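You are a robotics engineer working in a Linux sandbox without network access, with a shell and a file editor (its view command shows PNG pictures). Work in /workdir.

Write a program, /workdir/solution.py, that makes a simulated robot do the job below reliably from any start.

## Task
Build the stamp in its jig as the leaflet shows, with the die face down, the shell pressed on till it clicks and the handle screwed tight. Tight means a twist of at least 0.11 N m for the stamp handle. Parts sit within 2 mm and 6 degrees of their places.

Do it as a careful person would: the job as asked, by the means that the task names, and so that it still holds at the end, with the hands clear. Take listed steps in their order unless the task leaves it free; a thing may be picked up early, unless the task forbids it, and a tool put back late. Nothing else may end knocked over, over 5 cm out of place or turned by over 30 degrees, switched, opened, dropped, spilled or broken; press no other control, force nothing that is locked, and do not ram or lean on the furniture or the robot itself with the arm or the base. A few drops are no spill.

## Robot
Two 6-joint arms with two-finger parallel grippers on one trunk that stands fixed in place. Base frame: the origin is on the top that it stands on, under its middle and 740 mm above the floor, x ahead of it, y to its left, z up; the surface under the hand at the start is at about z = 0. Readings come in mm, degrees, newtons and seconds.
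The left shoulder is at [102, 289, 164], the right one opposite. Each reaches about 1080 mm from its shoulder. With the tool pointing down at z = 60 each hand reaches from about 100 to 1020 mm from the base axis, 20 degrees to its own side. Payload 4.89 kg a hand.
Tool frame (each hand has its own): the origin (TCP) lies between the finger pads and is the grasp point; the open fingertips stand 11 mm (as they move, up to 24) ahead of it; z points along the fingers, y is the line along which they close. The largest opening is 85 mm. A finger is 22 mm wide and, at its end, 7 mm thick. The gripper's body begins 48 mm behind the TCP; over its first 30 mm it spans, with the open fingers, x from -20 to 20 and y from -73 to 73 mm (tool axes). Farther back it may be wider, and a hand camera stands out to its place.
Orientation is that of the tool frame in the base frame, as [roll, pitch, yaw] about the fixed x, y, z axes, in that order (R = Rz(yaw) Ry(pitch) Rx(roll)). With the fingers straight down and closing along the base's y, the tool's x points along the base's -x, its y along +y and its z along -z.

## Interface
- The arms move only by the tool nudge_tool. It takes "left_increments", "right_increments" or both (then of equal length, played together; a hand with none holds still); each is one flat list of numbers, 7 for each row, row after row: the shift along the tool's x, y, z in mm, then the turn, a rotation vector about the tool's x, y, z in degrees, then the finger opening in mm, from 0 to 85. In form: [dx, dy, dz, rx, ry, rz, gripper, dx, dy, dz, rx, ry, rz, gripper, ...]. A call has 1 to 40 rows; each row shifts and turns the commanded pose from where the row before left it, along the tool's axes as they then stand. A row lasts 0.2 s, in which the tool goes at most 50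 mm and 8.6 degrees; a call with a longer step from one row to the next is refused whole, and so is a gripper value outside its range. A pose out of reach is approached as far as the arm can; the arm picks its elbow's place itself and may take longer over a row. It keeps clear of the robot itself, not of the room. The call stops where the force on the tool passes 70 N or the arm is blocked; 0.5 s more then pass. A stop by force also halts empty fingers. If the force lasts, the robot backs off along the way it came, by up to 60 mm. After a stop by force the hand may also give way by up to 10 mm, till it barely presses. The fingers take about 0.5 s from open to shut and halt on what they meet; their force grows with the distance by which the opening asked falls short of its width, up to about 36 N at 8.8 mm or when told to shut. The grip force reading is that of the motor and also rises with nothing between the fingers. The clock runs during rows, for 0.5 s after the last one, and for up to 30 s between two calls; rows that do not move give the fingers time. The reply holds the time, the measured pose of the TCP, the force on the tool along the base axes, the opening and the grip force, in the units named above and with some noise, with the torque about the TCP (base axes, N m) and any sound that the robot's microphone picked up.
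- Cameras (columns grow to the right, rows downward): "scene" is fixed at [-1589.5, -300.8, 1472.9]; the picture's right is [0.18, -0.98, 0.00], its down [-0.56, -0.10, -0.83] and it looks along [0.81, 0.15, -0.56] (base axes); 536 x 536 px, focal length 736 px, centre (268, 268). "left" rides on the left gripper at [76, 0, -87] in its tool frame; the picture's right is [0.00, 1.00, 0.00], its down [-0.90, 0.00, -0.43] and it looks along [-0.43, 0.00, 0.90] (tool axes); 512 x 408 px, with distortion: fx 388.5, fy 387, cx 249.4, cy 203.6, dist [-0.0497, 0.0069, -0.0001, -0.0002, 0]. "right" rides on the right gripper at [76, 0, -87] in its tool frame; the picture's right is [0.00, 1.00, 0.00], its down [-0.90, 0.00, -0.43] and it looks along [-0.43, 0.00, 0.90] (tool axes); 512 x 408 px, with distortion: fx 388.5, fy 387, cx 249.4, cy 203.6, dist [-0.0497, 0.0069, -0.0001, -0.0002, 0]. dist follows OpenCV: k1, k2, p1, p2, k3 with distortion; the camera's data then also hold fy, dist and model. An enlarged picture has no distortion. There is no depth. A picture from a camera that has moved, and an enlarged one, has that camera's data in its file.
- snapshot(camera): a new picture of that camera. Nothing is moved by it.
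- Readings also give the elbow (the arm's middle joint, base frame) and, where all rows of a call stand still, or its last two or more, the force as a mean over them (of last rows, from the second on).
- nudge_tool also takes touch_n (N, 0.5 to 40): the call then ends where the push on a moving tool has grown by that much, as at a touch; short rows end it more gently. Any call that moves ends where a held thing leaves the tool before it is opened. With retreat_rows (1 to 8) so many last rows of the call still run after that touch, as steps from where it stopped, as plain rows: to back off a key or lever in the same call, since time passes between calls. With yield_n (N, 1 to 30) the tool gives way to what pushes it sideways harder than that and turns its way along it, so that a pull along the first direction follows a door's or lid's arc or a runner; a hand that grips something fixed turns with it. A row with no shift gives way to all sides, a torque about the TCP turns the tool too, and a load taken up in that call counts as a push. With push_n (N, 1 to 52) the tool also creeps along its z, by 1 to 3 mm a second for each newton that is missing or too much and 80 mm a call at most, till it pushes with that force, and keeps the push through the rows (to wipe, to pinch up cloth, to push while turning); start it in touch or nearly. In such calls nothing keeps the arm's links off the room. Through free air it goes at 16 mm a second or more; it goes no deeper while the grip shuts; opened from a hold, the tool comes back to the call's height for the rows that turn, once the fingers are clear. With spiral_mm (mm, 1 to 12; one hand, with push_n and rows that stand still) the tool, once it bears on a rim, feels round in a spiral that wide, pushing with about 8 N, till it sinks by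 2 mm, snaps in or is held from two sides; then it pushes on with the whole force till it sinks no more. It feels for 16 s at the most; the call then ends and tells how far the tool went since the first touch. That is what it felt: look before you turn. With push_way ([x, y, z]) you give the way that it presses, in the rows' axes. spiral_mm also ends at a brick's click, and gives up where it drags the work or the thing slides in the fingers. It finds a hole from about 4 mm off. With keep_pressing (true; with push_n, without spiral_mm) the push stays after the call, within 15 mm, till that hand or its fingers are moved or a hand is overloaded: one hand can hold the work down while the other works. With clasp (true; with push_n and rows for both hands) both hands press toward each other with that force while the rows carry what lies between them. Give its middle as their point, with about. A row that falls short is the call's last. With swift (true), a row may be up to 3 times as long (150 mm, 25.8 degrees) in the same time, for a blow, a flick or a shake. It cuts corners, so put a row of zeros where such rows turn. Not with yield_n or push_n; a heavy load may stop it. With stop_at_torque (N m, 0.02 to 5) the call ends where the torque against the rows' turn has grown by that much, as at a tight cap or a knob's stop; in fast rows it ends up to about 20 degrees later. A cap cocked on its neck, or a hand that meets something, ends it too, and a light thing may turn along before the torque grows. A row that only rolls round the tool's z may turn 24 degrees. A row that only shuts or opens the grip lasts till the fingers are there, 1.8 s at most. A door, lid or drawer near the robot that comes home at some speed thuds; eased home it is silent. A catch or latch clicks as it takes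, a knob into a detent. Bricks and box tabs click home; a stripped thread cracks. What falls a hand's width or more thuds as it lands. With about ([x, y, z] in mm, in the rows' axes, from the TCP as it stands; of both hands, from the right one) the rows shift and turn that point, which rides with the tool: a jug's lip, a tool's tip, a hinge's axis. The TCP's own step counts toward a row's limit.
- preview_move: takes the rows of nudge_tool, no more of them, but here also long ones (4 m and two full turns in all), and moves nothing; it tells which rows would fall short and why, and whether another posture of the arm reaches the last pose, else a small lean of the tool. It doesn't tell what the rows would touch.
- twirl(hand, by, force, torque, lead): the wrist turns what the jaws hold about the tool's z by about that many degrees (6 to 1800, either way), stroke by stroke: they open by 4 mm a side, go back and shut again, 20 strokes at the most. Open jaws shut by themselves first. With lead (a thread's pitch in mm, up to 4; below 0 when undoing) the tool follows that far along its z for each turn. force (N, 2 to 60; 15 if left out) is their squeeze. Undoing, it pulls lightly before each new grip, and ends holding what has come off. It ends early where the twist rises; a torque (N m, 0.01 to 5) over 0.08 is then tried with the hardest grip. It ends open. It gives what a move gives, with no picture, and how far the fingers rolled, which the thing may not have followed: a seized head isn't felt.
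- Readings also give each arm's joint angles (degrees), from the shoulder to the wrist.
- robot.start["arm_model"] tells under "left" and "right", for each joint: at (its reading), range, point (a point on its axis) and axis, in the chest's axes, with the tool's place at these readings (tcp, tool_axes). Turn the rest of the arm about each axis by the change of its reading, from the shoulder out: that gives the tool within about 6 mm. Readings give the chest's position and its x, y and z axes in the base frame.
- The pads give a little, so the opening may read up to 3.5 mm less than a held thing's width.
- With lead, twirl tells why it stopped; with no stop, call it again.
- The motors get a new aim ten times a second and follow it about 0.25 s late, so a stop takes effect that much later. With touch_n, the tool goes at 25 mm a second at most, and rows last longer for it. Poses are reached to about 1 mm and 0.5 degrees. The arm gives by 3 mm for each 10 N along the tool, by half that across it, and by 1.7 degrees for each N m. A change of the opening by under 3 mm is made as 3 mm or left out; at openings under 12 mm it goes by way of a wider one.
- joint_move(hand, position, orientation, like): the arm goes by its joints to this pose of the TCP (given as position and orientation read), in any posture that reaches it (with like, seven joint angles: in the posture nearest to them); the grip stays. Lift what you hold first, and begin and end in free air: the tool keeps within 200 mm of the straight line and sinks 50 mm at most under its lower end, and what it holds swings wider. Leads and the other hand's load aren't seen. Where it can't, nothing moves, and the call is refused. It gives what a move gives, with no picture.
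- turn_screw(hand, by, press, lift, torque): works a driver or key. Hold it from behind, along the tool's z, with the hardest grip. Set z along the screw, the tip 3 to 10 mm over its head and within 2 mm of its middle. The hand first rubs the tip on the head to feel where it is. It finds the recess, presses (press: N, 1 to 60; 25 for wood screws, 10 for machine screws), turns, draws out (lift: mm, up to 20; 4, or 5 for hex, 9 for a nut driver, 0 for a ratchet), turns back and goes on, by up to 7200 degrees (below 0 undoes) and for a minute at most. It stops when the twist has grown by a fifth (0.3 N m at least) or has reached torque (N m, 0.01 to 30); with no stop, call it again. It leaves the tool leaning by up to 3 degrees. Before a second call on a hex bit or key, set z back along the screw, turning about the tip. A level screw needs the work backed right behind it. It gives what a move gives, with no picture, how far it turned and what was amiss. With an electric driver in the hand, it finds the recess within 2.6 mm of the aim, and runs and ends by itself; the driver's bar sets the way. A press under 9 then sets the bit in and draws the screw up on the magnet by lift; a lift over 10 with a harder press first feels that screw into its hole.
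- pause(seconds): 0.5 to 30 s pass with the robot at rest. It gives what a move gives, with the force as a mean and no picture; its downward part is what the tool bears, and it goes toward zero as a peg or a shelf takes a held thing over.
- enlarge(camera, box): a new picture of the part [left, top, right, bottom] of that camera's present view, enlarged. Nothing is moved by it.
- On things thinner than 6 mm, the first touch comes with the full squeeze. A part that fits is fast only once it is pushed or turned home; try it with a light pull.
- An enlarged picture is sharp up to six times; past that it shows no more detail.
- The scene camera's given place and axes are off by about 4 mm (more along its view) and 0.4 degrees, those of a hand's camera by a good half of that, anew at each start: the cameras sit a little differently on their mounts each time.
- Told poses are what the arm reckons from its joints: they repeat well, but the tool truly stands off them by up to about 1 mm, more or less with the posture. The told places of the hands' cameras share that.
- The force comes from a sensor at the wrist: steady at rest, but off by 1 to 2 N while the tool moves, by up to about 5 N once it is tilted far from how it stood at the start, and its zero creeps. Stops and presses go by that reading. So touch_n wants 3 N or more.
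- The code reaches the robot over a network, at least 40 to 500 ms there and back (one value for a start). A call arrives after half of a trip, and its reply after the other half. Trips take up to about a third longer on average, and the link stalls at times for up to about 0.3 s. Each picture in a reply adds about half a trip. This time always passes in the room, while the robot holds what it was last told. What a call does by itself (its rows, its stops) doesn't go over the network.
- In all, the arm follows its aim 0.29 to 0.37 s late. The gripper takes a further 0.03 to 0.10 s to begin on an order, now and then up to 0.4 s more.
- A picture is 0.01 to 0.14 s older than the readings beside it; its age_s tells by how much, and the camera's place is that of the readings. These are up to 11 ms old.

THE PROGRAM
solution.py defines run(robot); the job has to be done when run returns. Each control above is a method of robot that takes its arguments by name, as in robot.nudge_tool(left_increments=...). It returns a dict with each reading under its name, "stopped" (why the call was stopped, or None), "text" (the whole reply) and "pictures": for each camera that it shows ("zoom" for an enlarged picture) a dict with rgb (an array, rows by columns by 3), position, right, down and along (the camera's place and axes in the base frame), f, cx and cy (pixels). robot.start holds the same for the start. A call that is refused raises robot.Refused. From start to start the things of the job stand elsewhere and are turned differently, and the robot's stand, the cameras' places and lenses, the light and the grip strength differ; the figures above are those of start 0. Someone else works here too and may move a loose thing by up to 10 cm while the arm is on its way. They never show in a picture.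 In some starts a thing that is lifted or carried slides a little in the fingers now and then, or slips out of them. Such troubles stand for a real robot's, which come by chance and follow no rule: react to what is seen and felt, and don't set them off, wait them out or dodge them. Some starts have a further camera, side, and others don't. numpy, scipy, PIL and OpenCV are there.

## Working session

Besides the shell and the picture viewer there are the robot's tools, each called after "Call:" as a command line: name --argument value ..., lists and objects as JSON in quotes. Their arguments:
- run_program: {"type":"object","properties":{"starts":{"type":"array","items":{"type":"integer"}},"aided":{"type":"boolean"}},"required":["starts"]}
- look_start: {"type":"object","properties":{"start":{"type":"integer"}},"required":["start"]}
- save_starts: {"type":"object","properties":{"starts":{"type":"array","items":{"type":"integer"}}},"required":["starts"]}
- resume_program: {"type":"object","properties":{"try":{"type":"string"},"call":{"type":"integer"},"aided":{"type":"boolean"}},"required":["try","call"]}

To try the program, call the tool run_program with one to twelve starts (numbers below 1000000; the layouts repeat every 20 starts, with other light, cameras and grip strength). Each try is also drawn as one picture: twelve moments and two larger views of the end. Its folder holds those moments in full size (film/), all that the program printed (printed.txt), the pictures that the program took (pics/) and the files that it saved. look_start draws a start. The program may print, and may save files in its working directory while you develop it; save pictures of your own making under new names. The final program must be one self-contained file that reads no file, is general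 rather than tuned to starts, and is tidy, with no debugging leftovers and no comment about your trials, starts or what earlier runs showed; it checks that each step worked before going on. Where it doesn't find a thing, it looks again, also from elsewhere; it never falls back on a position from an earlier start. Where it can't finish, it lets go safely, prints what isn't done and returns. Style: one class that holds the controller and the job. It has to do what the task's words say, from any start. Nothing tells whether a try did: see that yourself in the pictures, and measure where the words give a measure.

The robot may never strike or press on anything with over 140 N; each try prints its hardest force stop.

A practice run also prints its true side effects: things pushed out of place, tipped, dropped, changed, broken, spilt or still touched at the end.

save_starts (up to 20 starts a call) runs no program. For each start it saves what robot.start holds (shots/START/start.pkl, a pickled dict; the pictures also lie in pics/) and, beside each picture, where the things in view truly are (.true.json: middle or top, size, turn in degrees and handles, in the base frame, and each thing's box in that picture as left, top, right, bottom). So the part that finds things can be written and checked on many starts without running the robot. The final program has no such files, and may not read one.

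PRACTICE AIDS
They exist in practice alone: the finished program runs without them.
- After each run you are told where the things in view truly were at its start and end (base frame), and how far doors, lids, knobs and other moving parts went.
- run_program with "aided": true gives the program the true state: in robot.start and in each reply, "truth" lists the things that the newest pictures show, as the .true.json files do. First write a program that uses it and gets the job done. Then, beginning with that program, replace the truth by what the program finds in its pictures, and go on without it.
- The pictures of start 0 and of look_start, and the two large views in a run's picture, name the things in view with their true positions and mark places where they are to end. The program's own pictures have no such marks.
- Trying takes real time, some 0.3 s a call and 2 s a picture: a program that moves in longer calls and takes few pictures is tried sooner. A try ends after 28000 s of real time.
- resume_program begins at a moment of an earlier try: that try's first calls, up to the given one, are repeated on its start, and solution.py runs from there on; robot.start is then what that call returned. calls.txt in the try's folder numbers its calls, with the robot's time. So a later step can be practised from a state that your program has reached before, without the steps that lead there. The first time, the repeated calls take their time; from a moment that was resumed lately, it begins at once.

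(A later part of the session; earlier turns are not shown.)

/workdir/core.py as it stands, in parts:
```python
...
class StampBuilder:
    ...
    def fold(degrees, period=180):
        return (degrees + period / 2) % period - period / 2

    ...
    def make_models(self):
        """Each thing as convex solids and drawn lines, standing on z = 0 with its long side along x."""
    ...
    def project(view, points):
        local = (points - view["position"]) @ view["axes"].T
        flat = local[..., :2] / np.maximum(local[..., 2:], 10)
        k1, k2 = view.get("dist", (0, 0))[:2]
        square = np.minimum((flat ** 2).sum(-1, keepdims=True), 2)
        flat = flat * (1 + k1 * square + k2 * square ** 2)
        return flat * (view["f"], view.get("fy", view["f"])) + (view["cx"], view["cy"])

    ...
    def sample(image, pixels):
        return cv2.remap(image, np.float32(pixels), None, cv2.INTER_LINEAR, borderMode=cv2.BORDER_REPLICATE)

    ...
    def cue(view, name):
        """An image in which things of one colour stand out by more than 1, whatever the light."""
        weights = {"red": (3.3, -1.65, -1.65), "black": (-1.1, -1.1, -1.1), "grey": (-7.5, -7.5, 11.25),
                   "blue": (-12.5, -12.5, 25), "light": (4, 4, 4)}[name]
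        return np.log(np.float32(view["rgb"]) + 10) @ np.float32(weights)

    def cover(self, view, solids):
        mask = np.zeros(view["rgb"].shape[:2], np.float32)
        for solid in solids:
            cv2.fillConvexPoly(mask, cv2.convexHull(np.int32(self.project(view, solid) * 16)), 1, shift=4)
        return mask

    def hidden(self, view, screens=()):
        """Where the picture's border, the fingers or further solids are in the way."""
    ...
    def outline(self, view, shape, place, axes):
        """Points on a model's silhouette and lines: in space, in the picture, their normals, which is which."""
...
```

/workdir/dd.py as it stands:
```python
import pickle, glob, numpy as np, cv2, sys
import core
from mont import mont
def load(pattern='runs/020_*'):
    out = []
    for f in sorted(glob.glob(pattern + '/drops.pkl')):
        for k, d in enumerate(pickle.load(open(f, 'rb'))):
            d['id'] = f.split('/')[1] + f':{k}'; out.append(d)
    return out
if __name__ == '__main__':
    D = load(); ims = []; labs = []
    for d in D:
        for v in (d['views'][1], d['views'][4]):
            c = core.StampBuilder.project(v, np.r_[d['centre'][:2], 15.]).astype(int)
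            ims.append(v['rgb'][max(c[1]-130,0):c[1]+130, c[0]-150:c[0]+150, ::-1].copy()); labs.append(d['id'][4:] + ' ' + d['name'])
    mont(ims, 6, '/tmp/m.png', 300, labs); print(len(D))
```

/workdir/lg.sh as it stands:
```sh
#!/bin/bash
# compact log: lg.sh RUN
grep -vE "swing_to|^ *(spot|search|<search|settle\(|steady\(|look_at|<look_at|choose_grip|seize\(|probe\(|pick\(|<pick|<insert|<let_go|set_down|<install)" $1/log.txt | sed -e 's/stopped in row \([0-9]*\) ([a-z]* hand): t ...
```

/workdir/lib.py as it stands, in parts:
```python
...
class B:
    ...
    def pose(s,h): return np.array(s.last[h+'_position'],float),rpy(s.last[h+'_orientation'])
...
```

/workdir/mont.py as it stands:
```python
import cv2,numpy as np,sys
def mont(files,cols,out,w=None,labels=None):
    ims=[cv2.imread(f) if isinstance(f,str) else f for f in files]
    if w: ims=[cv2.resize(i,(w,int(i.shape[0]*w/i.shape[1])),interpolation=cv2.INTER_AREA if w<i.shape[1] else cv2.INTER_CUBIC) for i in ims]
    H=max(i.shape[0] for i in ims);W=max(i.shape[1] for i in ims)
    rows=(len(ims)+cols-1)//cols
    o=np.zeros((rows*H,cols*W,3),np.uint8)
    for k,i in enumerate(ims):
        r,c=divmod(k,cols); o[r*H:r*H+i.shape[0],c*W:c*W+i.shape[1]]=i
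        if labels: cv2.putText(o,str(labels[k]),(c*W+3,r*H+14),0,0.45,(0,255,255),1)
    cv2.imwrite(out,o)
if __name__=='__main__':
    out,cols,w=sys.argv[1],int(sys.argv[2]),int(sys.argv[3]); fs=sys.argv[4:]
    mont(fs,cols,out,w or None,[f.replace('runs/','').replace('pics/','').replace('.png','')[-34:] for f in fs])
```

Call:
run_program --starts '[5,6,7,8,9,10,11,12,13,14,15,16]' --aided true

```text
start 5: the program ran to its end; ended at 469 s after 175 calls; force stops 0; side effects: none; picture: runs/021_start5/film.png
truly, at the start (base frame, mm): stamp frame middle [128.0, 130.0, 8.0], turned -45.0 degrees; stamp die middle [174.0, 46.0, 5.0], turned -138.0 degrees; ink felt middle [336.0, 142.0, 5.0], turned 155.0 degrees; stamp shell middle [146.0, -47.0, 14.0], turned 97.0 degrees; stamp handle middle [325.0, -167.0, 14.0], turned 134.0 degrees; leaflet middle [607.0, -75.0, 133.0], turned -95.0 degrees; pack of photo paper middle [612.0, 557.0, 39.0], turned -93.0 degrees
truly, at the end (base frame, mm): stamp frame middle [290.0, 0.0, 20.0], turned -90.0 degrees; stamp die middle [291.0, 1.0, 17.0], turned -90.0 degrees; ink felt middle [290.0, 1.0, 27.0], turned 90.0 degrees; stamp shell middle [290.0, 0.0, 33.0], turned 90.0 degrees; stamp handle middle [290.0, 0.0, 66.0], turned -76.0 degrees; leaflet middle [607.0, -75.0, 133.0], turned -95.0 degrees
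The stamp is built.

start 6: the program ran to its end; ended at 525 s after 192 calls; force stops 0; side effects: none; picture: runs/021_start6/film.png
truly, at the start (base frame, mm): stamp frame middle [270.0, -147.0, 8.0], turned 179.0 degrees; stamp die middle [377.0, 198.0, 5.0], turned -58.0 degrees; ink felt middle [131.0, 84.0, 5.0], turned -154.0 degrees; stamp shell middle [392.0, -59.0, 14.0], turned -168.0 degrees; stamp handle middle [381.0, -222.0, 14.0], turned 33.0 degrees; box of label rolls middle [650.0, -550.0, 31.0], turned -97.0 degrees; leaflet middle [592.0, -63.0, 133.0], turned -99.0 degrees
truly, at the end (base frame, mm): stamp frame middle [290.0, 0.0, 20.0], turned 89.0 degrees; stamp die middle [290.0, 0.0, 17.0], turned -91.0 degrees; ink felt middle [290.0, 0.0, 27.0], turned -91.0 degrees; stamp shell middle [290.0, 0.0, 33.0], turned -91.0 degrees; stamp handle middle [290.0, 0.0, 66.0], turned -70.0 degrees; leaflet middle [592.0, -63.0, 133.0], turned -99.0 degrees
The stamp is built.

start 7: the program ran to its end; ended at 374 s after 230 calls; force stops 0; side effects: none; picture: runs/021_start7/film.png
truly, at the start (base frame, mm): stamp frame middle [293.0, -92.0, 8.0], turned -22.0 degrees; stamp die middle [313.0, 197.0, 5.0], turned -15.0 degrees; ink felt middle [437.0, 344.0, 5.0], turned 114.0 degrees; stamp shell middle [404.0, 208.0, 14.0], turned -130.0 degrees; stamp handle middle [362.0, -110.0, 14.0], turned 170.0 degrees; pack of photo paper middle [662.0, 657.0, 39.0], turned -93.0 degrees; leaflet middle [633.0, 218.0, 133.0], turned -80.0 degrees; pack of photo paper middle [660.0, 660.0, 13.0], turned -86.0 degrees
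truly, at the end (base frame, mm): stamp frame middle [359.0, 95.0, 26.0], turned -100.0 degrees; stamp die middle [313.0, 197.0, 5.0], turned -15.0 degrees; ink felt middle [437.0, 344.0, 5.0], turned 114.0 degrees; stamp shell middle [404.0, 208.0, 14.0], turned -130.0 degrees; stamp handle middle [362.0, -110.0, 14.0], turned 170.0 degrees; leaflet middle [633.0, 218.0, 133.0], turned -80.0 degrees
Not done: frame, die, felt, shell, handle (the frame would not go into its place).

start 8: the program ran to its end; ended at 378 s after 159 calls; force stops 0; side effects: none; picture: runs/021_start8/film.png
truly, at the start (base frame, mm): stamp frame middle [287.0, 76.0, 8.0], turned -22.0 degrees; stamp die middle [382.0, 69.0, 5.0], turned -30.0 degrees; ink felt middle [326.0, 143.0, 5.0], turned 154.0 degrees; stamp shell middle [466.0, 17.0, 14.0], turned 171.0 degrees; stamp handle middle [262.0, -160.0, 14.0], turned -12.0 degrees; leaflet middle [638.0, -168.0, 133.0], turned -90.0 degrees; pack of photo paper middle [662.0, 507.0, 39.0], turned -93.0 degrees; pack of photo paper middle [660.0, 510.0, 13.0], turned -86.0 degrees
truly, at the end (base frame, mm): stamp frame middle [340.0, -50.0, 20.0], turned -91.0 degrees; stamp die middle [340.0, -51.0, 17.0], turned -91.0 degrees; ink felt middle [340.0, -50.0, 27.0], turned 90.0 degrees; stamp shell middle [340.0, -51.0, 33.0], turned 89.0 degrees; stamp handle middle [340.0, -51.0, 66.0], turned -73.0 degrees; leaflet middle [638.0, -168.0, 133.0], turned -90.0 degrees
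The stamp is built.

start 9: the program ran to its end; ended at 418 s after 174 calls; force stops 0; side effects: none; picture: runs/021_start9/film.png
truly, at the start (base frame, mm): stamp frame middle [337.0, 129.0, 8.0], turned -83.0 degrees; stamp die middle [185.0, 45.0, 5.0], turned 167.0 degrees; ink felt middle [467.0, 110.0, 5.0], turned -78.0 degrees; stamp shell middle [370.0, -154.0, 14.0], turned -42.0 degrees; stamp handle middle [235.0, -47.0, 14.0], turned -82.0 degrees; leaflet middle [648.0, 33.0, 133.0], turned -90.0 degrees; box of label rolls middle [700.0, -550.0, 31.0], turned -97.0 degrees; pack of photo paper middle [662.0, 557.0, 39.0], turned -93.0 degrees; pack of photo paper middle [660.0, 560.0, 13.0], turned -86.0 degrees
truly, at the end (base frame, mm): stamp frame middle [340.0, 0.0, 20.0], turned -91.0 degrees; stamp die middle [340.0, 0.0, 17.0], turned 89.0 degrees; ink felt middle [340.0, 0.0, 27.0], turned -91.0 degrees; stamp shell middle [340.0, 0.0, 33.0], turned -91.0 degrees; stamp handle middle [340.0, 0.0, 66.0], turned -74.0 degrees; leaflet middle [648.0, 33.0, 133.0], turned -90.0 degrees
The stamp is built.

start 10: the program ran to its end; ended at 558 s after 243 calls; force stops 0; side effects: none; picture: runs/021_start10/film.png
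truly, at the start (base frame, mm): stamp frame middle [312.0, -225.0, 8.0], turned -56.0 degrees; stamp die middle [472.0, 160.0, 5.0], turned 12.0 degrees; ink felt middle [220.0, 219.0, 5.0], turned 6.0 degrees; stamp shell middle [221.0, -193.0, 14.0], turned 121.0 degrees; stamp handle middle [395.0, -274.0, 14.0], turned -30.0 degrees; box of label rolls middle [700.0, -650.0, 31.0], turned -97.0 degrees; leaflet middle [605.0, -134.0, 133.0], turned -85.0 degrees
truly, at the end (base frame, mm): stamp die middle [340.0, -100.0, 17.0], turned 89.0 degrees; stamp shell middle [340.0, -100.0, 33.0], turned 89.0 degrees; stamp handle middle [340.0, -100.0, 66.0], turned 105.0 degrees; leaflet middle [605.0, -134.0, 133.0], turned -85.0 degrees
The stamp is built.

start 11: the program ran to its end; ended at 487 s after 206 calls; force stops 0; side effects: none; picture: runs/021_start11/film.png
truly, at the start (base frame, mm): stamp die middle [414.0, 315.0, 5.0], turned -33.0 degrees; leaflet middle [503.0, -134.0, 133.0], turned -91.0 degrees; pack of photo paper middle [562.0, 557.0, 39.0], turned -93.0 degrees; pack of photo paper middle [560.0, 560.0, 13.0], turned -86.0 degrees
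truly, at the end (base frame, mm): stamp die middle [240.0, 0.0, 17.0], turned -91.0 degrees; stamp handle middle [240.0, 0.0, 67.0], turned 108.0 degrees; leaflet middle [503.0, -134.0, 133.0], turned -91.0 degrees
The stamp is built.

start 12: the program ran to its end; ended at 470 s after 205 calls; force stops 0; side effects: none; picture: runs/021_start12/film.png
truly, at the start (base frame, mm): stamp frame middle [288.0, 120.0, 8.0], turned -146.0 degrees; stamp die middle [291.0, 12.0, 5.0], turned -141.0 degrees; ink felt middle [394.0, -246.0, 5.0], turned -114.0 degrees; stamp shell middle [228.0, -190.0, 14.0], turned -145.0 degrees; stamp handle middle [420.0, -43.0, 14.0], turned -125.0 degrees; leaflet middle [647.0, -2.0, 133.0], turned -94.0 degrees
truly, at the end (base frame, mm): stamp frame middle [340.0, -100.0, 20.0], turned -91.0 degrees; stamp die middle [340.0, -100.0, 17.0], turned -91.0 degrees; ink felt middle [340.0, -101.0, 27.0], turned -91.0 degrees; stamp shell middle [340.0, -100.0, 33.0], turned -91.0 degrees; stamp handle middle [340.0, -100.0, 66.0], turned -72.0 degrees; leaflet middle [647.0, -2.0, 133.0], turned -94.0 degrees
The stamp is built.

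start 13: the program ran to its end; ended at 431 s after 177 calls; force stops 0; side effects: none; picture: runs/021_start13/film.png
truly, at the start (base frame, mm): stamp frame middle [169.0, 67.0, 8.0], turned 95.0 degrees; stamp die middle [160.0, -40.0, 5.0], turned 32.0 degrees; ink felt middle [344.0, -204.0, 5.0], turned -38.0 degrees; stamp shell middle [207.0, -145.0, 14.0], turned -37.0 degrees; stamp handle middle [436.0, -88.0, 14.0], turned -124.0 degrees; leaflet middle [610.0, -91.0, 133.0], turned -91.0 degrees; box of label rolls middle [650.0, -600.0, 31.0], turned -97.0 degrees
truly, at the end (base frame, mm): stamp frame middle [290.0, -50.0, 20.0], turned 89.0 degrees; stamp shell middle [290.0, -50.0, 33.0], turned -91.0 degrees; stamp handle middle [290.0, -50.0, 66.0], turned -73.0 degrees; leaflet middle [610.0, -91.0, 133.0], turned -91.0 degrees
The stamp is built.

start 14: the program ran to its end; ended at 534 s after 239 calls; force stops 0; side effects: none; picture: runs/021_start14/film.png
truly, at the start (base frame, mm): stamp frame middle [470.0, 98.0, 8.0], turned 113.0 degrees; stamp die middle [238.0, 66.0, 5.0], turned 71.0 degrees; ink felt middle [243.0, 304.0, 5.0], turned -9.0 degrees; stamp shell middle [471.0, -72.0, 14.0], turned -43.0 degrees; stamp handle middle [307.0, -117.0, 14.0], turned -164.0 degrees; leaflet middle [641.0, -117.0, 133.0], turned -85.0 degrees; pack of photo paper middle [662.0, 557.0, 39.0], turned -93.0 degrees; pack of photo paper middle [660.0, 560.0, 13.0], turned -86.0 degrees
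truly, at the end (base frame, mm): stamp frame middle [340.0, 0.0, 20.0], turned 89.0 degrees; stamp shell middle [340.0, 0.0, 34.0], turned -92.0 degrees; stamp handle middle [340.0, 0.0, 67.0], turned -74.0 degrees; leaflet middle [641.0, -117.0, 133.0], turned -85.0 degrees
The stamp is built.

start 15: the program ran to its end; ended at 420 s after 188 calls; force stops 0; side effects: none; picture: runs/021_start15/film.png
truly, at the start (base frame, mm): stamp frame middle [354.0, 30.0, 8.0], turned -160.0 degrees; stamp die middle [179.0, 76.0, 5.0], turned -39.0 degrees; ink felt middle [304.0, -190.0, 5.0], turned 17.0 degrees; stamp shell middle [238.0, -261.0, 14.0], turned 78.0 degrees; stamp handle middle [111.0, -52.0, 14.0], turned 150.0 degrees; leaflet middle [514.0, -130.0, 133.0], turned -92.0 degrees; box of label rolls middle [600.0, -650.0, 31.0], turned -97.0 degrees
truly, at the end (base frame, mm): stamp frame middle [240.0, -100.0, 20.0], turned -91.0 degrees; stamp shell middle [240.0, -100.0, 33.0], turned 89.0 degrees; stamp handle middle [240.0, -100.0, 66.0], turned 104.0 degrees; leaflet middle [514.0, -130.0, 133.0], turned -92.0 degrees
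The stamp is built.

start 16: the program ran to its end; ended at 686 s after 324 calls; force stops 0; side effects: none; picture: runs/021_start16/film.png
truly, at the start (base frame, mm): stamp frame middle [138.0, 52.0, 8.0], turned -71.0 degrees; stamp die middle [436.0, 160.0, 5.0], turned 90.0 degrees; ink felt middle [271.0, 107.0, 5.0], turned -32.0 degrees; stamp shell middle [383.0, -89.0, 14.0], turned -67.0 degrees; stamp handle middle [216.0, -166.0, 14.0], turned 96.0 degrees; leaflet middle [557.0, -138.0, 133.0], turned -98.0 degrees; pack of photo paper middle [612.0, 507.0, 39.0], turned -93.0 degrees; box of label rolls middle [650.0, -600.0, 31.0], turned -97.0 degrees
truly, at the end (base frame, mm): stamp frame middle [290.0, -50.0, 20.0], turned -91.0 degrees; stamp die middle [290.0, -49.0, 17.0], turned 89.0 degrees; stamp shell middle [290.0, -50.0, 33.0], turned -91.0 degrees; stamp handle middle [290.0, -50.0, 66.0], turned 16.0 degrees; leaflet middle [557.0, -138.0, 133.0], turned -98.0 degrees
The stamp is built.
```

```bash
cd /workdir; cp core.py core_021.py; cat > sm.sh <<'EOF'
#!/bin/bash
# summary of dev logs: only troubles
for d in "$@"; do echo "== $d $(cat $d/printed.txt | tail -1)"; grep -E "^ *(! |<seated -> False|<look_at -> None|swing_to\((left|right),(-30|120)|<seize -> False|<carry -> False|<settle -> False|<tighten|set_down\(|rescue|<locate|turn_over)" $d/log.txt | grep -vE "changed by as much|twirl .* None|snap" | sed -e 's/^ *//' -e 's/the commanded pose.*one//' -e 's/nudge_tool //' -e 's/stopped in row //' -e 's/ hand)//' | cut -c1-130; done
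EOF
./sm.sh runs/021_start{5,6,7,8,9,10,11,12,13,14,15,16}
```

```text
== runs/021_start5 The stamp is built.
set_down([190.37,80,30.2,-90,0]) t=267.4 #130
set_down([190.37,80,51.5,-90,-60]) t=301.4 #144
! twirl #163 the twist at the wrist rose to the torque asked for  [290.5, 1.3, 100.2] F [0.6, -0.6, -0.2] w 44.4 415.0 
<tighten -> True @[290.6,1.3,100.5,46.7,-0.1] w=29.3
== runs/021_start6 The stamp is built.
<seize -> False @[270.5,-148,25.4,-1.3,-0.2] w=55.9
set_down([190.37,80,51.5,-90,-60]) t=346.9 #158
! twirl #177 it has come off its thread and is still held  [291.3, 0.6, 99.4] F [-0.1, 0.7, 1.1] w 29.5 430.0 
<tighten -> True @[291.3,0.5,99.6,42.2,-0.7] w=29.5
== runs/021_start7 Not done: frame, die, felt, shell, handle (the frame would not go into its place).
! #50 12 (right: the held thing left the tool;   [340.3, 101.1, 48.0] F [0.3, 0.1, 1.9] w 24.9  
<carry -> False @[340.2,101.1,47.9,-89.9,-0.1] w=56.4
<seated -> False @[340.5,99.5,100.2,-0.2,-0.1] w=85.2
<look_at -> None @[364.4,102.7,87.7,-9.6,-0] w=85.2
<look_at -> None @[363.4,102.4,87.6,-9.8,-0] w=85.2
<look_at -> None @[364.2,102.6,87.5,-9.5,-0.1] w=85.2
<look_at -> None @[363.6,101.9,88.5,-9.3,-0.2] w=85.2
<look_at -> None @[362.3,90.4,87,-10.1,-0.1] w=85.2
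<look_at -> None @[362.7,90.5,88.7,-10.5,0.3] w=85.2
<look_at -> None @[364.9,102.9,88.1,-9.2,-0.1] w=85.2
== runs/021_start8 The stamp is built.
! #112 3 (right: the held thing left the tool;   [340.6, -49.9, 65.7] F [-0.3, -0.3, -0.1] w 30.0  
set_down([200,80,51.5,-90,-60]) t=221.7 #128
! twirl #147 it has come off its thread and is still held  [340.2, -50.5, 99.5] F [-0.9, -0.9, 1.5] w 29.7 409.0 
<tighten -> True @[340.2,-50.5,99.6,55.3,-0.4] w=29.7
== runs/021_start9 The stamp is built.
set_down([200,80,30.3,90,0]) t=230.1 #129
set_down([200,80,51.5,-90,-60]) t=260.2 #143
! twirl #162 it has come off its thread and is still held  [340.6, 0.7, 99.2] F [-0.5, 0.1, 0.2] w 29.0 408.0 
<tighten -> True @[340.7,0.6,99.3,52.91,-1.2] w=29.0
== runs/021_start10 The stamp is built.
<seize -> False @[311.3,-225.5,24.6,-56.2,0.2] w=55.9
swing_to(right,-30) t=173.8 #99
swing_to(right,-30) t=216.7 #118
swing_to(right,-30) t=257.5 #139
swing_to(right,-30) t=293.2 #158
! #182 3 (left: the held thing left the tool;   [341.4, -100.7, 65.4] F [0.4, -1.2, -0.3] w 29.9  
swing_to(right,-30) t=345.1 #189
set_down([200,-80,30.1,-90,0]) t=365.3 #198
set_down([200,-80,51.5,90,-60]) t=400.9 #212
swing_to(right,-30) t=415.8 #218
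! twirl #231 it has come off its thread and is still held  [339.1, -100.1, 101.1] F [0.8, -0.6, 0.5] w 29.7 303.0 
<tighten -> True @[339.3,-100.2,101.3,-124.5,-0.7] w=29.7
== runs/021_start11 The stamp is built.
set_down([140.13,-80,29.9,-90,0]) t=292.0 #159
set_down([140.13,-80,51.5,90,-60]) t=327.4 #173
! twirl #194 it has come off its thread and is still held pop [240.4, -0.3, 100.6] F [0.2, 0.3, 0.8] w 29.2 302.0 
<tighten -> True @[240.3,-0.2,100.8,-128.1,-0.1] w=29.2
== runs/021_start12 The stamp is built.
set_down([228,-189.8,24,-55.6,0.1]) t=180.7 #100
<seated -> False @[340.9,-99.9,100.4,-0.4,-0.1] w=85.2
! #144 3 (right: the held thing left the tool;   [340.7, -99.7, 67.2] F [0.0, -0.3, 0.5] w 30.0  
set_down([200,80,30.5,90,0]) t=277.1 #160
set_down([200,80,51.5,-90,-60]) t=306.8 #174
! twirl #193 it has come off its thread and is still held  [340.8, -100.3, 98.5] F [-0.1, -0.3, 0.7] w 29.2 407.0 
<tighten -> True @[340.7,-100.1,98.7,52.5,0.4] w=29.2
== runs/021_start13 The stamp is built.
set_down([190.41,80,30.3,90,0]) t=233.6 #128
set_down([190.41,80,51.5,-90,-60]) t=263.5 #142
! twirl #163 it has come off its thread and is still held  [290.2, -49.1, 98.6] F [1.1, 1.1, 0.3] w 29.7 409.0 
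<tighten -> True @[290.2,-49.2,98.7,50.99,0.3] w=29.7
== runs/021_start14 The stamp is built.
swing_to(left,-30) t=186.5 #108
<seize -> False @[242.9,304.5,25,81.3,0.3] w=66.0
swing_to(left,-30) t=246.1 #136
swing_to(left,-30) t=282.3 #155
swing_to(left,-30) t=331.1 #185
set_down([200,80,30.6,90,0]) t=349.7 #194
<look_at -> None @[200.1,79.8,95.5,-89.9,0.1] w=85.2
swing_to(left,-30) t=378.7 #210
! twirl #227 it has come off its thread and is still held pop [340.7, -0.4, 101.5] F [0.4, -0.1, 0.3] w 29.1 431.0 
<tighten -> True @[340.5,-0.4,101.8,52.9,-0.1] w=29.1
== runs/021_start15 The stamp is built.
! #141 3 (left: the held thing left the tool;   [239.8, -101.3, 66.2] F [-0.2, -0.1, -0.3] w 29.7  
set_down([139.54,-80,51.5,90,-60]) t=268.6 #157
! twirl #176 the twist at the wrist rose to the torque asked for  [239.8, -100.6, 100.5] F [-0.3, 0.1, 0.0] w 44.4 313.0 
<tighten -> True @[239.7,-100.5,100.7,-135.71,0.8] w=29.7
== runs/021_start16 The stamp is built.
! #61 6 (right: the held thing left the tool;   [436.1, 159.8, 60.0] F [0.2, -0.3, 0.1] w 38.1  
<carry -> False @[436,159.9,60,-0.2,0.1] w=66.0
<seated -> False @[290.5,-50.4,43.2,-0.7,-0.1] w=16.0
set_down([190.41,80,30.8,-90,0]) t=281.9 #164
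set_down([190.41,80,51.5,-90,-60]) t=311.1 #178
<look_at -> None @[191,94.4,108.3,-0.4,-0.2] w=85.2
! #206 26 (right: the held thing left the tool;   [191.0, 80.3, 82.3] F [0.3, 0.0, -0.4] w 18.0  
<carry -> False @[191,80.2,82.2,-89.9,0.2] w=47.9
! #226 6 (right: the held thing left the tool;   [171.9, 195.9, 100.5] F [-0.2, -0.1, -0.1] w 21.2  
<carry -> False @[171.9,196,100.3,90.7,-0.1] w=47.9
set_down([190.41,80,51.5,-90,-60]) t=436.1 #246
<look_at -> None @[189.2,93.5,108.5,-0.2,0.1] w=85.2
set_down([190.41,80,30.5,90,0]) t=486.9 #274
set_down([190.41,80,51.5,-90,-60]) t=516.2 #288
! twirl #309 it has come off its thread and is still held  [290.0, -50.0, 99.4] F [0.5, -0.4, -0.2] w 29.6 431.0 
<tighten -> True @[290.1,-50.1,99.5,47.2,-0.2] w=29.6
```

```bash
cd /workdir && grep -n -B7 -A5 "#112 stopped" runs/021_start8/log.txt | cut -c1-190; echo; ./lg.sh runs/021_start12 170 | sed -n '/install(shell/,/click/p' | grep -v "^fit.*from.*,0\] true.*#1[01]" | head -24; echo; ./lg.sh runs/021_start16 150 | sed -n '/stand_handle(/,$p' | grep -v "^<settle\|^let_go\|^carry" | head -60
```

```text
135-    probe(37.5,30) t=180.8 #104
136-      ! nudge_tool #106 stopped in row 7 (right hand): the force on the tool changed by as much as was asked; the commanded pose now l  [341.0, -50.2, 60.8] F [0.3, -0.8, 1.9] w 30.3  
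137-    <probe -> 37.52 @[341,-50.2,60.8,0.4,-0.1] w=30.3
138-  <seated -> True @[341,-50.2,60.8,0.4,-0.1] w=30.3
139-<install -> None @[341,-50.2,60.8,0.4,-0.1] w=30.3
140-click() t=184.1 #106
141-  ! nudge_tool #111 None snap [341.1, -49.4, 59.2] F [-3.2, -3.6, 24.6] w 27.9  
142:  ! nudge_tool #112 stopped in row 3 (right hand): the held thing left the tool; the commanded pose is now the measured one  [340.6, -49.9, 65.7] F [-0.3, -0.3, -0.1] w 30.0  
143-  seated(shell) t=193.9 #112
144-    fit <shape=shell place=[340.13,-50.28,20.2] score=0.95 seen=0.55 yaw=90.11> from [340.36,-50.5,20.2] true [340.0, -50.0, 33.0] y90.0 t0 #115
145-    probe(37.5,30) t=196.6 #115
146-      ! nudge_tool #117 stopped in row 7 (right hand): the force on the tool changed by as much as was asked; the commanded pose now l  [340.2, -50.8, 59.7] F [-0.8, 0.6, 1.5] w 30.3  
147-    <probe -> 36.42 @[340.2,-50.8,59.7,0.3,-0.3] w=30.3

install(shell) t=158.8 #87
<choose_grip -> <yaw=-55.89 turn=90 width=60 opening=76 tips=5 cost=-18.53> @[340.6,-99.7,110.5,-0.2,0.2] w=24.0
fit <shell place=[227.61,-190.44,0] score=0.9 seen=1 yaw=34.45> from [225.97,-189.72,0] true [228.0, -190.0, 14.0] y-145.0 t0 #92
<seize -> True @[228,-189.8,24,-55.6,0.1] w=59.6
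insert(shell,<yaw=-55.55 turn=90 width=60 opening=76 tips=5 cost=-18.53>) t=170.7 #95
carry(35,[340.14,-99.92,59,-0.3,0],[340.14,-99.92,56,-0.3,0]) t=170.7 #95
<carry -> True @[339.7,-99.2,56.2,-0.4,0.4] w=59.6
<settle -> True @[340,-100,56.2,0,-0] w=59.6
! #99 touch [340.6, -100.2, 48.1] F [-0.7, -0.2, 1.2] w 59.6  
let_go() t=179.2 #99
! #102 touch [227.2, -189.4, 27.6] F [-0.5, -0.5, 2.7] w 59.6  
<set_down -> None @[227.2,-189.4,27.5,-55.6,0.3] w=78.8
seated(shell) t=187.8 #103
fit <shell place=[338.08,-100.81,20.2] score=0.07 seen=0.54 yaw=87.68> from [340.18,-100,20.2] true [227.0, -190.0, 14.0] y-146.0 t0 #106
<seated -> False @[340.9,-99.9,100.4,-0.4,-0.1] w=85.2
<choose_grip -> <yaw=-56.03 turn=90 width=60 opening=76 tips=5 cost=-18.53> @[340.1,-100.1,110.3,-0.1,-0.1] w=85.2
fit <shell place=[227.34,-189.56,0] score=0.89 seen=1 yaw=34.4> from [225.51,-189.62,0] true [227.0, -190.0, 14.0] y-146.0 t0 #125
<seize -> True @[227.7,-189.5,23.3,-55.8,-0] w=59.6
insert(shell,<yaw=-55.6 turn=90 width=60 opening=76 tips=5 cost=-18.53>) t=225.4 #128
carry(35,[340.57,-99.92,58.3,-0.3,0],[340.57,-99.92,55.3,-0.3,0]) t=225.4 #128
<carry -> True @[340.3,-99.2,56.1,-0.2,0.4] w=59.6
<settle -> True @[340.6,-100.1,55.3,-0.2,0] w=59.6
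! #133 touch [340.8, -100.2, 43.8] F [-0.2, -0.3, 2.9] w 59.6  
let_go() t=237.1 #134

stand_handle(-90) t=293.5 #170
fit <lying handle place=[190.14,79.89,0] score=0.84 seen=1 yaw=90.16> from [190.41,80,0] true [190.0, 65.0, 14.0] y-22.0 t85 #172
<seize -> True @[190.1,87.2,30.5,-89.94,25] w=29.6
<carry -> True @[191.2,80,82.6,-90.09,-60] w=29.2
! #180 touch [190.0, 80.1, 49.5] F [3.1, 2.1, -1.1] w 29.2  
<set_down -> None @[190,80.1,49.5,-89.56,-60.1] w=48.5
<stand_handle -> None @[190.4,79.4,125.1,-0,0.2] w=60.4
set_on_stud() t=325.2 #184
<choose_grip -> <yaw=0 turn=0 width=30 opening=46 tips=35 cost=-19> @[290,-49.7,109.3,0,0.1] w=60.4
fit <standing handle place=[188.38,96.35,0] score=0.21 seen=1 yaw=-4.28> from [189.91,93.97,0] true [208.0, 110.0, 14.0] y-178.0 t86 #188
<set_on_stud -> False @[191,94.4,108.3,-0.4,-0.2] w=85.2
lay_out_handle() t=343.0 #197
<choose_grip -> <yaw=87.25 turn=0 width=30 opening=46 tips=7 cost=-18.27> @[291.1,-49.1,110.5,-0.4,-0] w=85.2
fit <lying handle place=[207.65,95.43,0] score=0.88 seen=1 yaw=-91.77> from [205.99,94.73,0] true [208.0, 110.0, 14.0] y-178.0 t86 #201
<seize -> True @[207.5,95.4,29.7,88.2,0.1] w=29.6
! #206 stopped in row 26 (right hand): the held thing left the tool; the commanded pose is now the measured one  [191.0, 80.3, 82.3] F [0.3, 0.0, -0.4
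<carry -> False @[191,80.2,82.2,-89.9,0.2] w=47.9
<lay_out_handle -> None @[191,80.2,82.2,-89.9,0.2] w=47.9
stand_handle(101.46) t=380.0 #218
fit <lying handle place=[168.65,208.9,0] score=0.79 seen=1 yaw=-78.76> from [167.85,209.11,0] true [165.0, 223.0, 14.0] y15.0 t86 #220
<seize -> True @[170,201.9,29.3,101.39,25.2] w=29.6
! #226 stopped in row 6 (right hand): the held thing left the tool; the commanded pose is now the measured one  [171.9, 195.9, 100.5] F [-0.2, -0.1, -
<carry -> False @[171.9,196,100.3,90.7,-0.1] w=47.9
<stand_handle -> None @[171.9,196,100.3,90.7,-0.1] w=47.9
stand_handle(-58.6) t=418.4 #238
fit <lying handle place=[220.95,132.38,0] score=0.85 seen=1 yaw=121.21> from [219.76,132.2,0] true [228.0, 120.0, 14.0] y-171.0 t85 #240
<seize -> True @[217.3,138.2,29.1,-59.1,25] w=29.6
<carry -> True @[190.8,80.6,81.5,-89.88,-59.8] w=29.2
! #248 touch [189.6, 79.3, 51.8] F [3.4, 1.7, 0.2] w 29.2  
<set_down -> None @[189.6,79.3,51.8,-89.95,-60.5] w=48.5
<stand_handle -> None @[190.6,80,124.7,-0.2,-0.1] w=60.4
set_on_stud() t=450.0 #252
<choose_grip -> <yaw=0 turn=0 width=30 opening=46 tips=35 cost=-19> @[291.3,-49.4,109.4,-0.2,0.1] w=60.4
fit <standing handle place=[189.89,92.81,0] score=0.01 seen=1 yaw=0.01> from [189.61,93.23,0] true [254.0, 97.0, 14.0] y-168.0 t85 #256
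<set_on_stud -> False @[189.2,93.5,108.5,-0.2,0.1] w=85.2
lay_out_handle() t=467.8 #265
<choose_grip -> <yaw=-79.29 turn=0 width=30 opening=46 tips=7 cost=-18.34> @[290.7,-49,109.8,-0.4,-0.1] w=85.2
fit <lying handle place=[256.99,82.04,0] score=0.79 seen=1 yaw=-79.39> from [255.87,81.9,0] true [254.0, 97.0, 14.0] y-168.0 t85 #269
<seize -> True @[256.9,82.2,30.5,-79.5,0.2] w=29.2
<carry -> True @[190.1,79.8,82.3,90.1,0.4] w=29.2
! #276 touch [190.5, 80.3, 32.7] F [-0.1, 0.3, 1.0] w 29.2  
<set_down -> None @[190.5,80.3,32.7,90.1,-0.1] w=47.9
<lay_out_handle -> None @[190.5,80.3,32.7,90.1,-0.1] w=47.9
stand_handle(-90) t=498.6 #280
fit <lying handle place=[190.01,79.26,0] score=0.85 seen=1 yaw=90.02> from [190.41,80,0] true [190.0, 65.0, 14.0] y1.0 t85 #282
<seize -> True @[190.1,86.3,30.7,-89.88,24.8] w=29.2
<carry -> True @[191,80.5,81.1,-90.06,-60] w=29.2
! #290 touch [189.8, 79.5, 51.3] F [3.2, 2.6, -0.2] w 29.2  
<set_down -> None @[189.8,79.5,51.3,-90.16,-60] w=48.5
<stand_handle -> None @[190.5,79.9,125.6,0,0.2] w=60.4
set_on_stud() t=530.2 #294
<choose_grip -> <yaw=0 turn=0 width=30 opening=46 tips=35 cost=-19> @[290.3,-50.4,110.1,-0.4,-0.1] w=60.4
fit <standing handle place=[190.03,93.46,0] score=0.81 seen=1 yaw=10.42> from [189.86,93.36,0] true [190.0, 93.0, 28.0] y11.0 t0 #298
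<seize -> True @[190.8,93,58.6,0,0.4] w=29.2
<carry -> True @[292.5,-49.7,110.6,0,-0.1] w=29.2
! #306 touch [291.4, -50.0, 102.0] F [0.3, -0.6, 0.3] w 29.2  
<set_on_stud -> True @[291.4,-50,102,-0.5,-0] w=29.2
screw() t=550.5 #306
! twirl #308 None  [291.3, -49.4, 100.6] F [-0.1, -1.0, 0.0] w 44.4 1010.0 
! twirl #309 it has come off its thread and is still held  [290.0, -50.0, 99.4] F [0.5, -0.4, -0.2] w 29.6 431.0 
```

```bash
cd /workdir && cat > t6.py <<'EOF'
from dd import *
D = [d for d in load() if d['name'] == 'die']
ims = []; labs = []
for d in [D[i] for i in (0, 1, 2, 5, 7)]:
    for v in (d['views'][1], d['views'][3]):
        c = core.StampBuilder.project(v, np.r_[d['centre'][:2], 15.]).astype(int)
        rgb = v['rgb'][max(c[1]-130,0):c[1]+130, c[0]-150:c[0]+150]
        L = np.log(cv2.GaussianBlur(np.float32(rgb), (0, 0), 1) + 10)
        ref = np.median(L.reshape(-1, 3), 0); L = L - ref
        blue = L[..., 2] - L[..., :2].mean(-1); lum = L.mean(-1)
        ims += [np.uint8(np.clip(rgb[..., ::-1] * (150 / np.exp(ref).mean()), 0, 255)), cv2.applyColorMap(np.uint8(np.clip(blue / 0.3 * 255, 0, 255)), cv2.COLORMAP_JET), cv2.applyColorMap(np.uint8(np.clip((lum + 1.6) / 2 * 255, 0, 255)), cv2.COLORMAP_JET)]
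        labs += [d['id'][4:], '', '']
mont(ims, 6, '/tmp/m.png', 280, labs)
EOF
python3 t6.py
```

```text
(no output)
```

View /tmp/m.png

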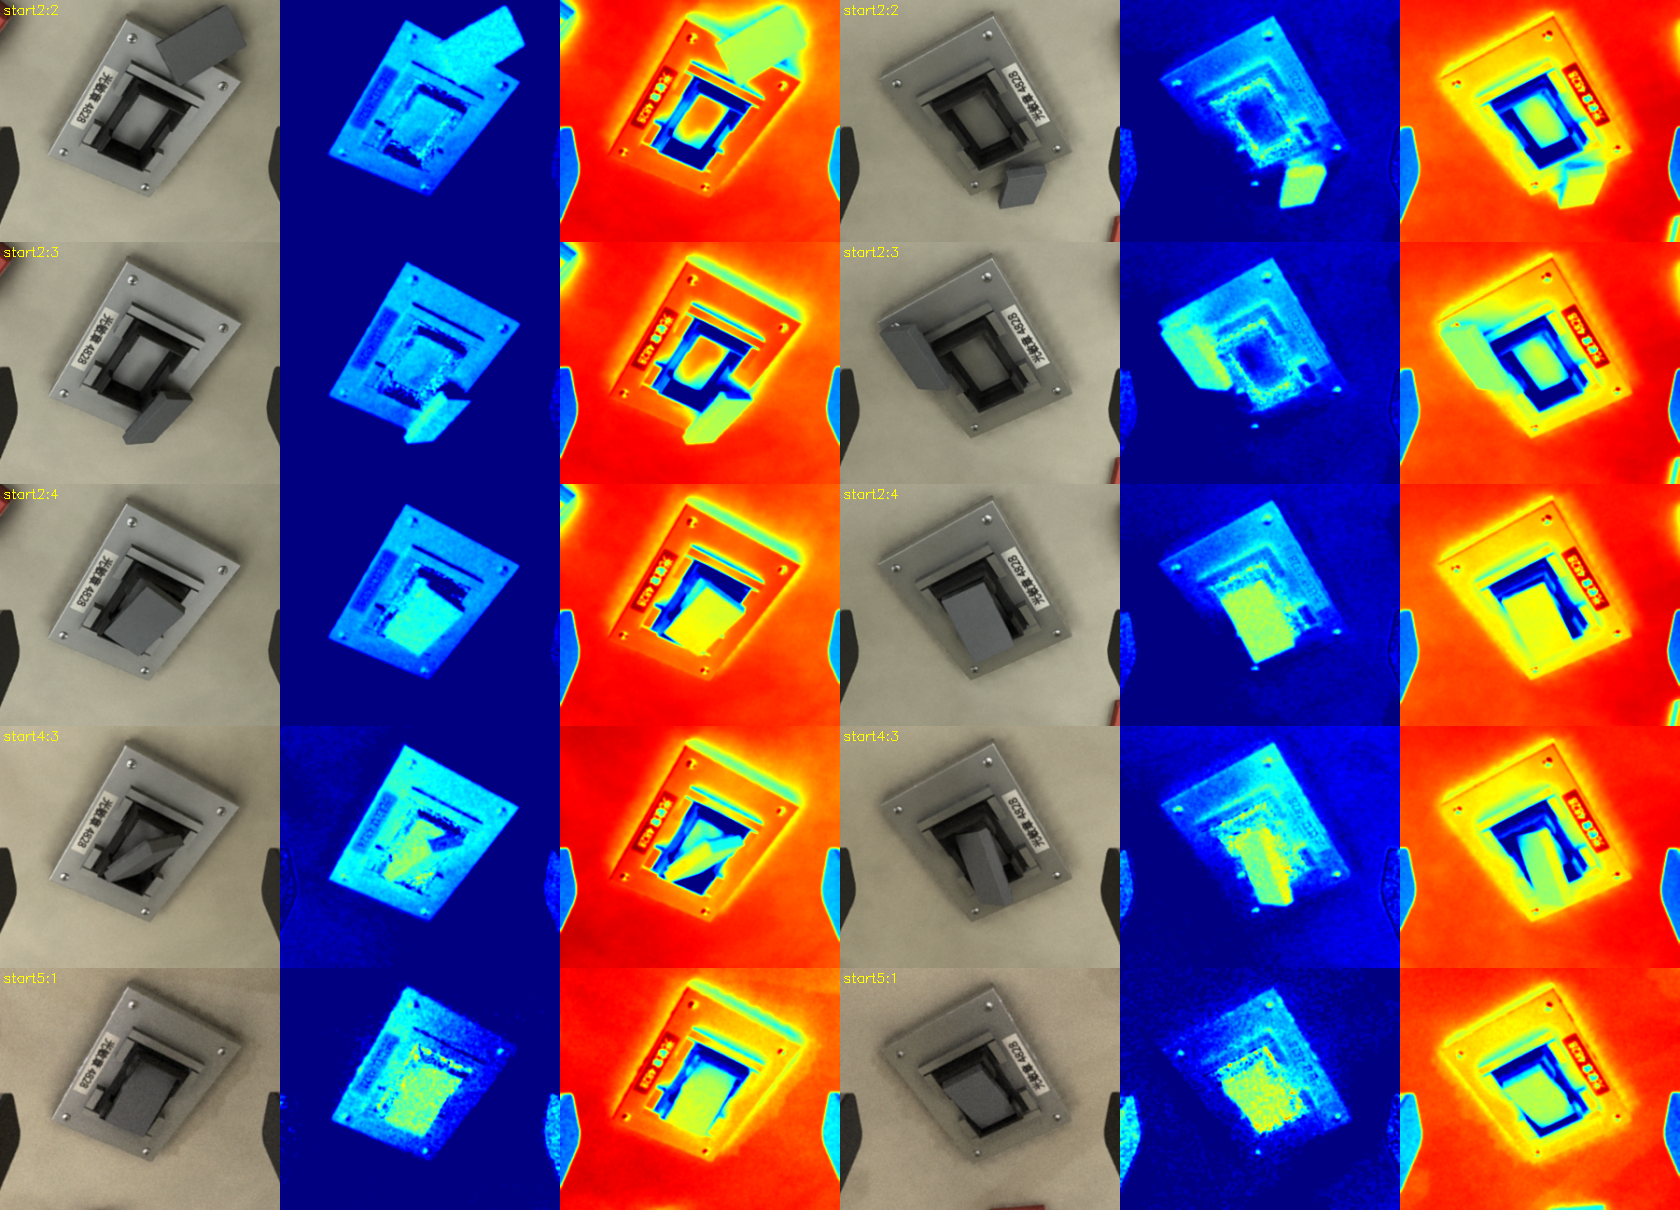

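```bash
cd /workdir && cat > t7.py <<'EOF'
from dd import *
from core import *
from scipy.ndimage import map_coordinates
import time
NAME = {'frame': 'stamp frame', 'die': 'stamp die', 'felt': 'ink felt', 'shell': 'stamp shell', 'handle': 'stamp handle'}
class B(StampBuilder):
    def __init__(self):
        self.models = self.make_models(); self.spread = qmc.Sobol(6, seed=0).random(4096) * 2 - 1
        self.dice = np.random.default_rng(0)
    def solids(self, thing):
        return [s @ thing.axes.T + thing.place for s in self.models[thing.shape].solids]
    def likeness(self, view, shape):
        red, dark, blue = (cv2.GaussianBlur(c - np.median(c), (0, 0), 1) for c in (self.cue(view, n) for n in ("red", "black", "blue")))
        image = {"red": red / 2, "black": np.minimum((dark - 2) / 1.5, 2 - red), "grey": np.min([(blue - 1.5) / 2, (dark - 0.8) / 0.6, (3.6 - dark) / 0.8, 2 - red], 0)}[self.models[shape].cue]
        alike = [s for t in self.things.values() if self.models[t.shape].cue == self.models[shape].cue for s in self.solids(t)]
        image = np.clip(image, 0, 1) * (1 - 0.6 * cv2.dilate(self.cover(view, alike), np.ones((5, 5))))
        return np.where(self.hidden(view) > 0, 0.6, image).astype(np.float32)
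    def guess(self, views, shape, centre):
        corner = np.r_[centre[:2] - 110, -6]
        cells = np.moveaxis(np.mgrid[:220:2, :220:2, :96:2], 0, -1) + corner
        flat = cells.reshape(110, -1, 3)
        self.L = [cv2.GaussianBlur(self.likeness(v, shape), (0, 0), 1.5) for v in views]
        grid = np.mean([self.sample(L, self.project(v, flat)) for v, L in zip(views, self.L)], 0).reshape(cells.shape[:3])
        grid[cells[..., 2] < -1] = 0
        solids = self.models[shape].solids
        points = np.vstack([a + self.dice.random((len(a), 1)) * (b - a) for s in solids for a, b in [self.dice.choice(s, (2, 240 // len(solids)))]])
        middle = points.mean(0)
        weights = grid.ravel().astype(float) ** 8
        places = self.dice.choice(cells.reshape(-1, 3), 4000, p=weights / weights.sum())
        turns = Rotation.random(4000, self.dice)
        for size in np.geomspace(6, 0.4, 14):
            spots = (points - middle) @ np.swapaxes(turns.as_matrix(), 1, 2) + places[:, None]
            scores = map_coordinates(grid, np.moveaxis((spots - corner) / 2, -1, 0), order=1).mean(1)
            order = np.argsort(-scores)
            best = SimpleNamespace(shape=shape, axes=turns[order[0]].as_matrix(), score=scores[order[0]])
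            best.place = places[order[0]] - best.axes @ middle
            parents = np.repeat(order[:100], 15)
            noise = self.dice.normal(0, size, (1500, 6)) * self.dice.random((1500, 1))
            places, turns = places[parents] + noise[:, :3], Rotation.from_rotvec(noise[:, 3:] / 18) * turns[parents]
        return best
MID = {'frame': 8, 'die': 5, 'felt': 4.5, 'shell': 13.4, 'handle': 28}
def report(b, d, r):
    t = d['truth'][NAME[d['name']]]
    c = r.place + r.axes[:, 2] * MID[d['name']]
    tilt = np.degrees(np.arccos(r.axes[2, 2]))
    print(f"{d['id'][4:]:10} {d['name']:6} score {r.score:.2f} err {np.round(c - t['centre'], 1)} tilt {tilt:.0f}/{t['tilt']} yaw err {b.fold(np.degrees(np.arctan2(r.axes[1,0], r.axes[0,0])) - t['yaw']):.0f}")
def overlay(b, d, r, k):
    v = d['views'][k]; im = v['rgb'][..., ::-1].copy()
    for u in b.outline(v, r.shape, r.place, r.axes)[1]: cv2.circle(im, tuple(int(c) for c in u * 16), 10, (0, 255, 0), -1, cv2.LINE_AA, 4)
    c = np.clip(b.project(v, np.array(d['truth'][NAME[d['name']]]['centre'])).astype(int), 70, (440, 335))
    return im[c[1]-70:c[1]+70, c[0]-70:c[0]+70]
if __name__ == '__main__':
    b = B(); ims = []; labs = []
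    for d in load(sys.argv[1] if len(sys.argv) > 1 else 'runs/020_*'):
        b.things = {k: v for k, v in d['things'].items() if k != d['name']}
        t0 = time.time()
        r = b.guess(d['views'], 'standing handle' if d['name'] == 'handle' else d['name'], d['centre'])
        report(b, d, r)
        for k in (1, 4): ims.append(overlay(b, d, r, k)); labs.append(d['id'][4:])
    print(time.time() - t0)
    mont(ims, 8, '/tmp/m.png', 220, labs)
EOF
python3 t7.py
```

```text
start2:0   frame  score 0.89 err [ 1.1  1.4 -3.3] tilt 1/0 yaw err -1
start2:1   frame  score 0.92 err [ 1.3  1.3 -3.4] tilt 9/6 yaw err 1
start2:2   die    score 0.67 err [1.7 1.  4.1] tilt 88/23 yaw err 18
start2:3   die    score 0.69 err [-2.7  0.2  4.6] tilt 118/32 yaw err 40
start2:4   die    score 0.65 err [ 4.2 -2.1 -5.6] tilt 64/12 yaw err 57
start2:5   die    score 0.67 err [ 1.1 -1.7 -6.2] tilt 85/6 yaw err 34
start2:6   felt   score 0.80 err [0.2 1.6 2.2] tilt 124/31 yaw err -0
start2:7   felt   score 0.83 err [-0.7 -1.4  5.1] tilt 113/16 yaw err -13
start2:8   shell  score 0.84 err [-1.2 -2.3 10.3] tilt 102/180 yaw err 29
start4:0   frame  score 0.92 err [ 0.1  0.  -1.4] tilt 11/15 yaw err -0
start4:1   frame  score 0.93 err [ 0.5  1.4 -4.4] tilt 2/0 yaw err -3
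start4:2   die    score 0.72 err [ 6.1 -1.5 -4.2] tilt 123/0 yaw err 62
start4:3   die    score 0.64 err [-3.6 -2.2 -6.3] tilt 76/49 yaw err 53
start4:4   die    score 0.78 err [ 0.6 -3.8  5. ] tilt 98/14 yaw err -18
start5:0   frame  score 0.91 err [ 0.8  1.  -1.9] tilt 15/18 yaw err 0
start5:1   die    score 0.80 err [ 1.5 -3.6  5. ] tilt 99/14 yaw err -26
start6:0   frame  score 0.79 err [ 1.3  0.1 -1.5] tilt 12/14 yaw err 1
1.7968544960021973
```

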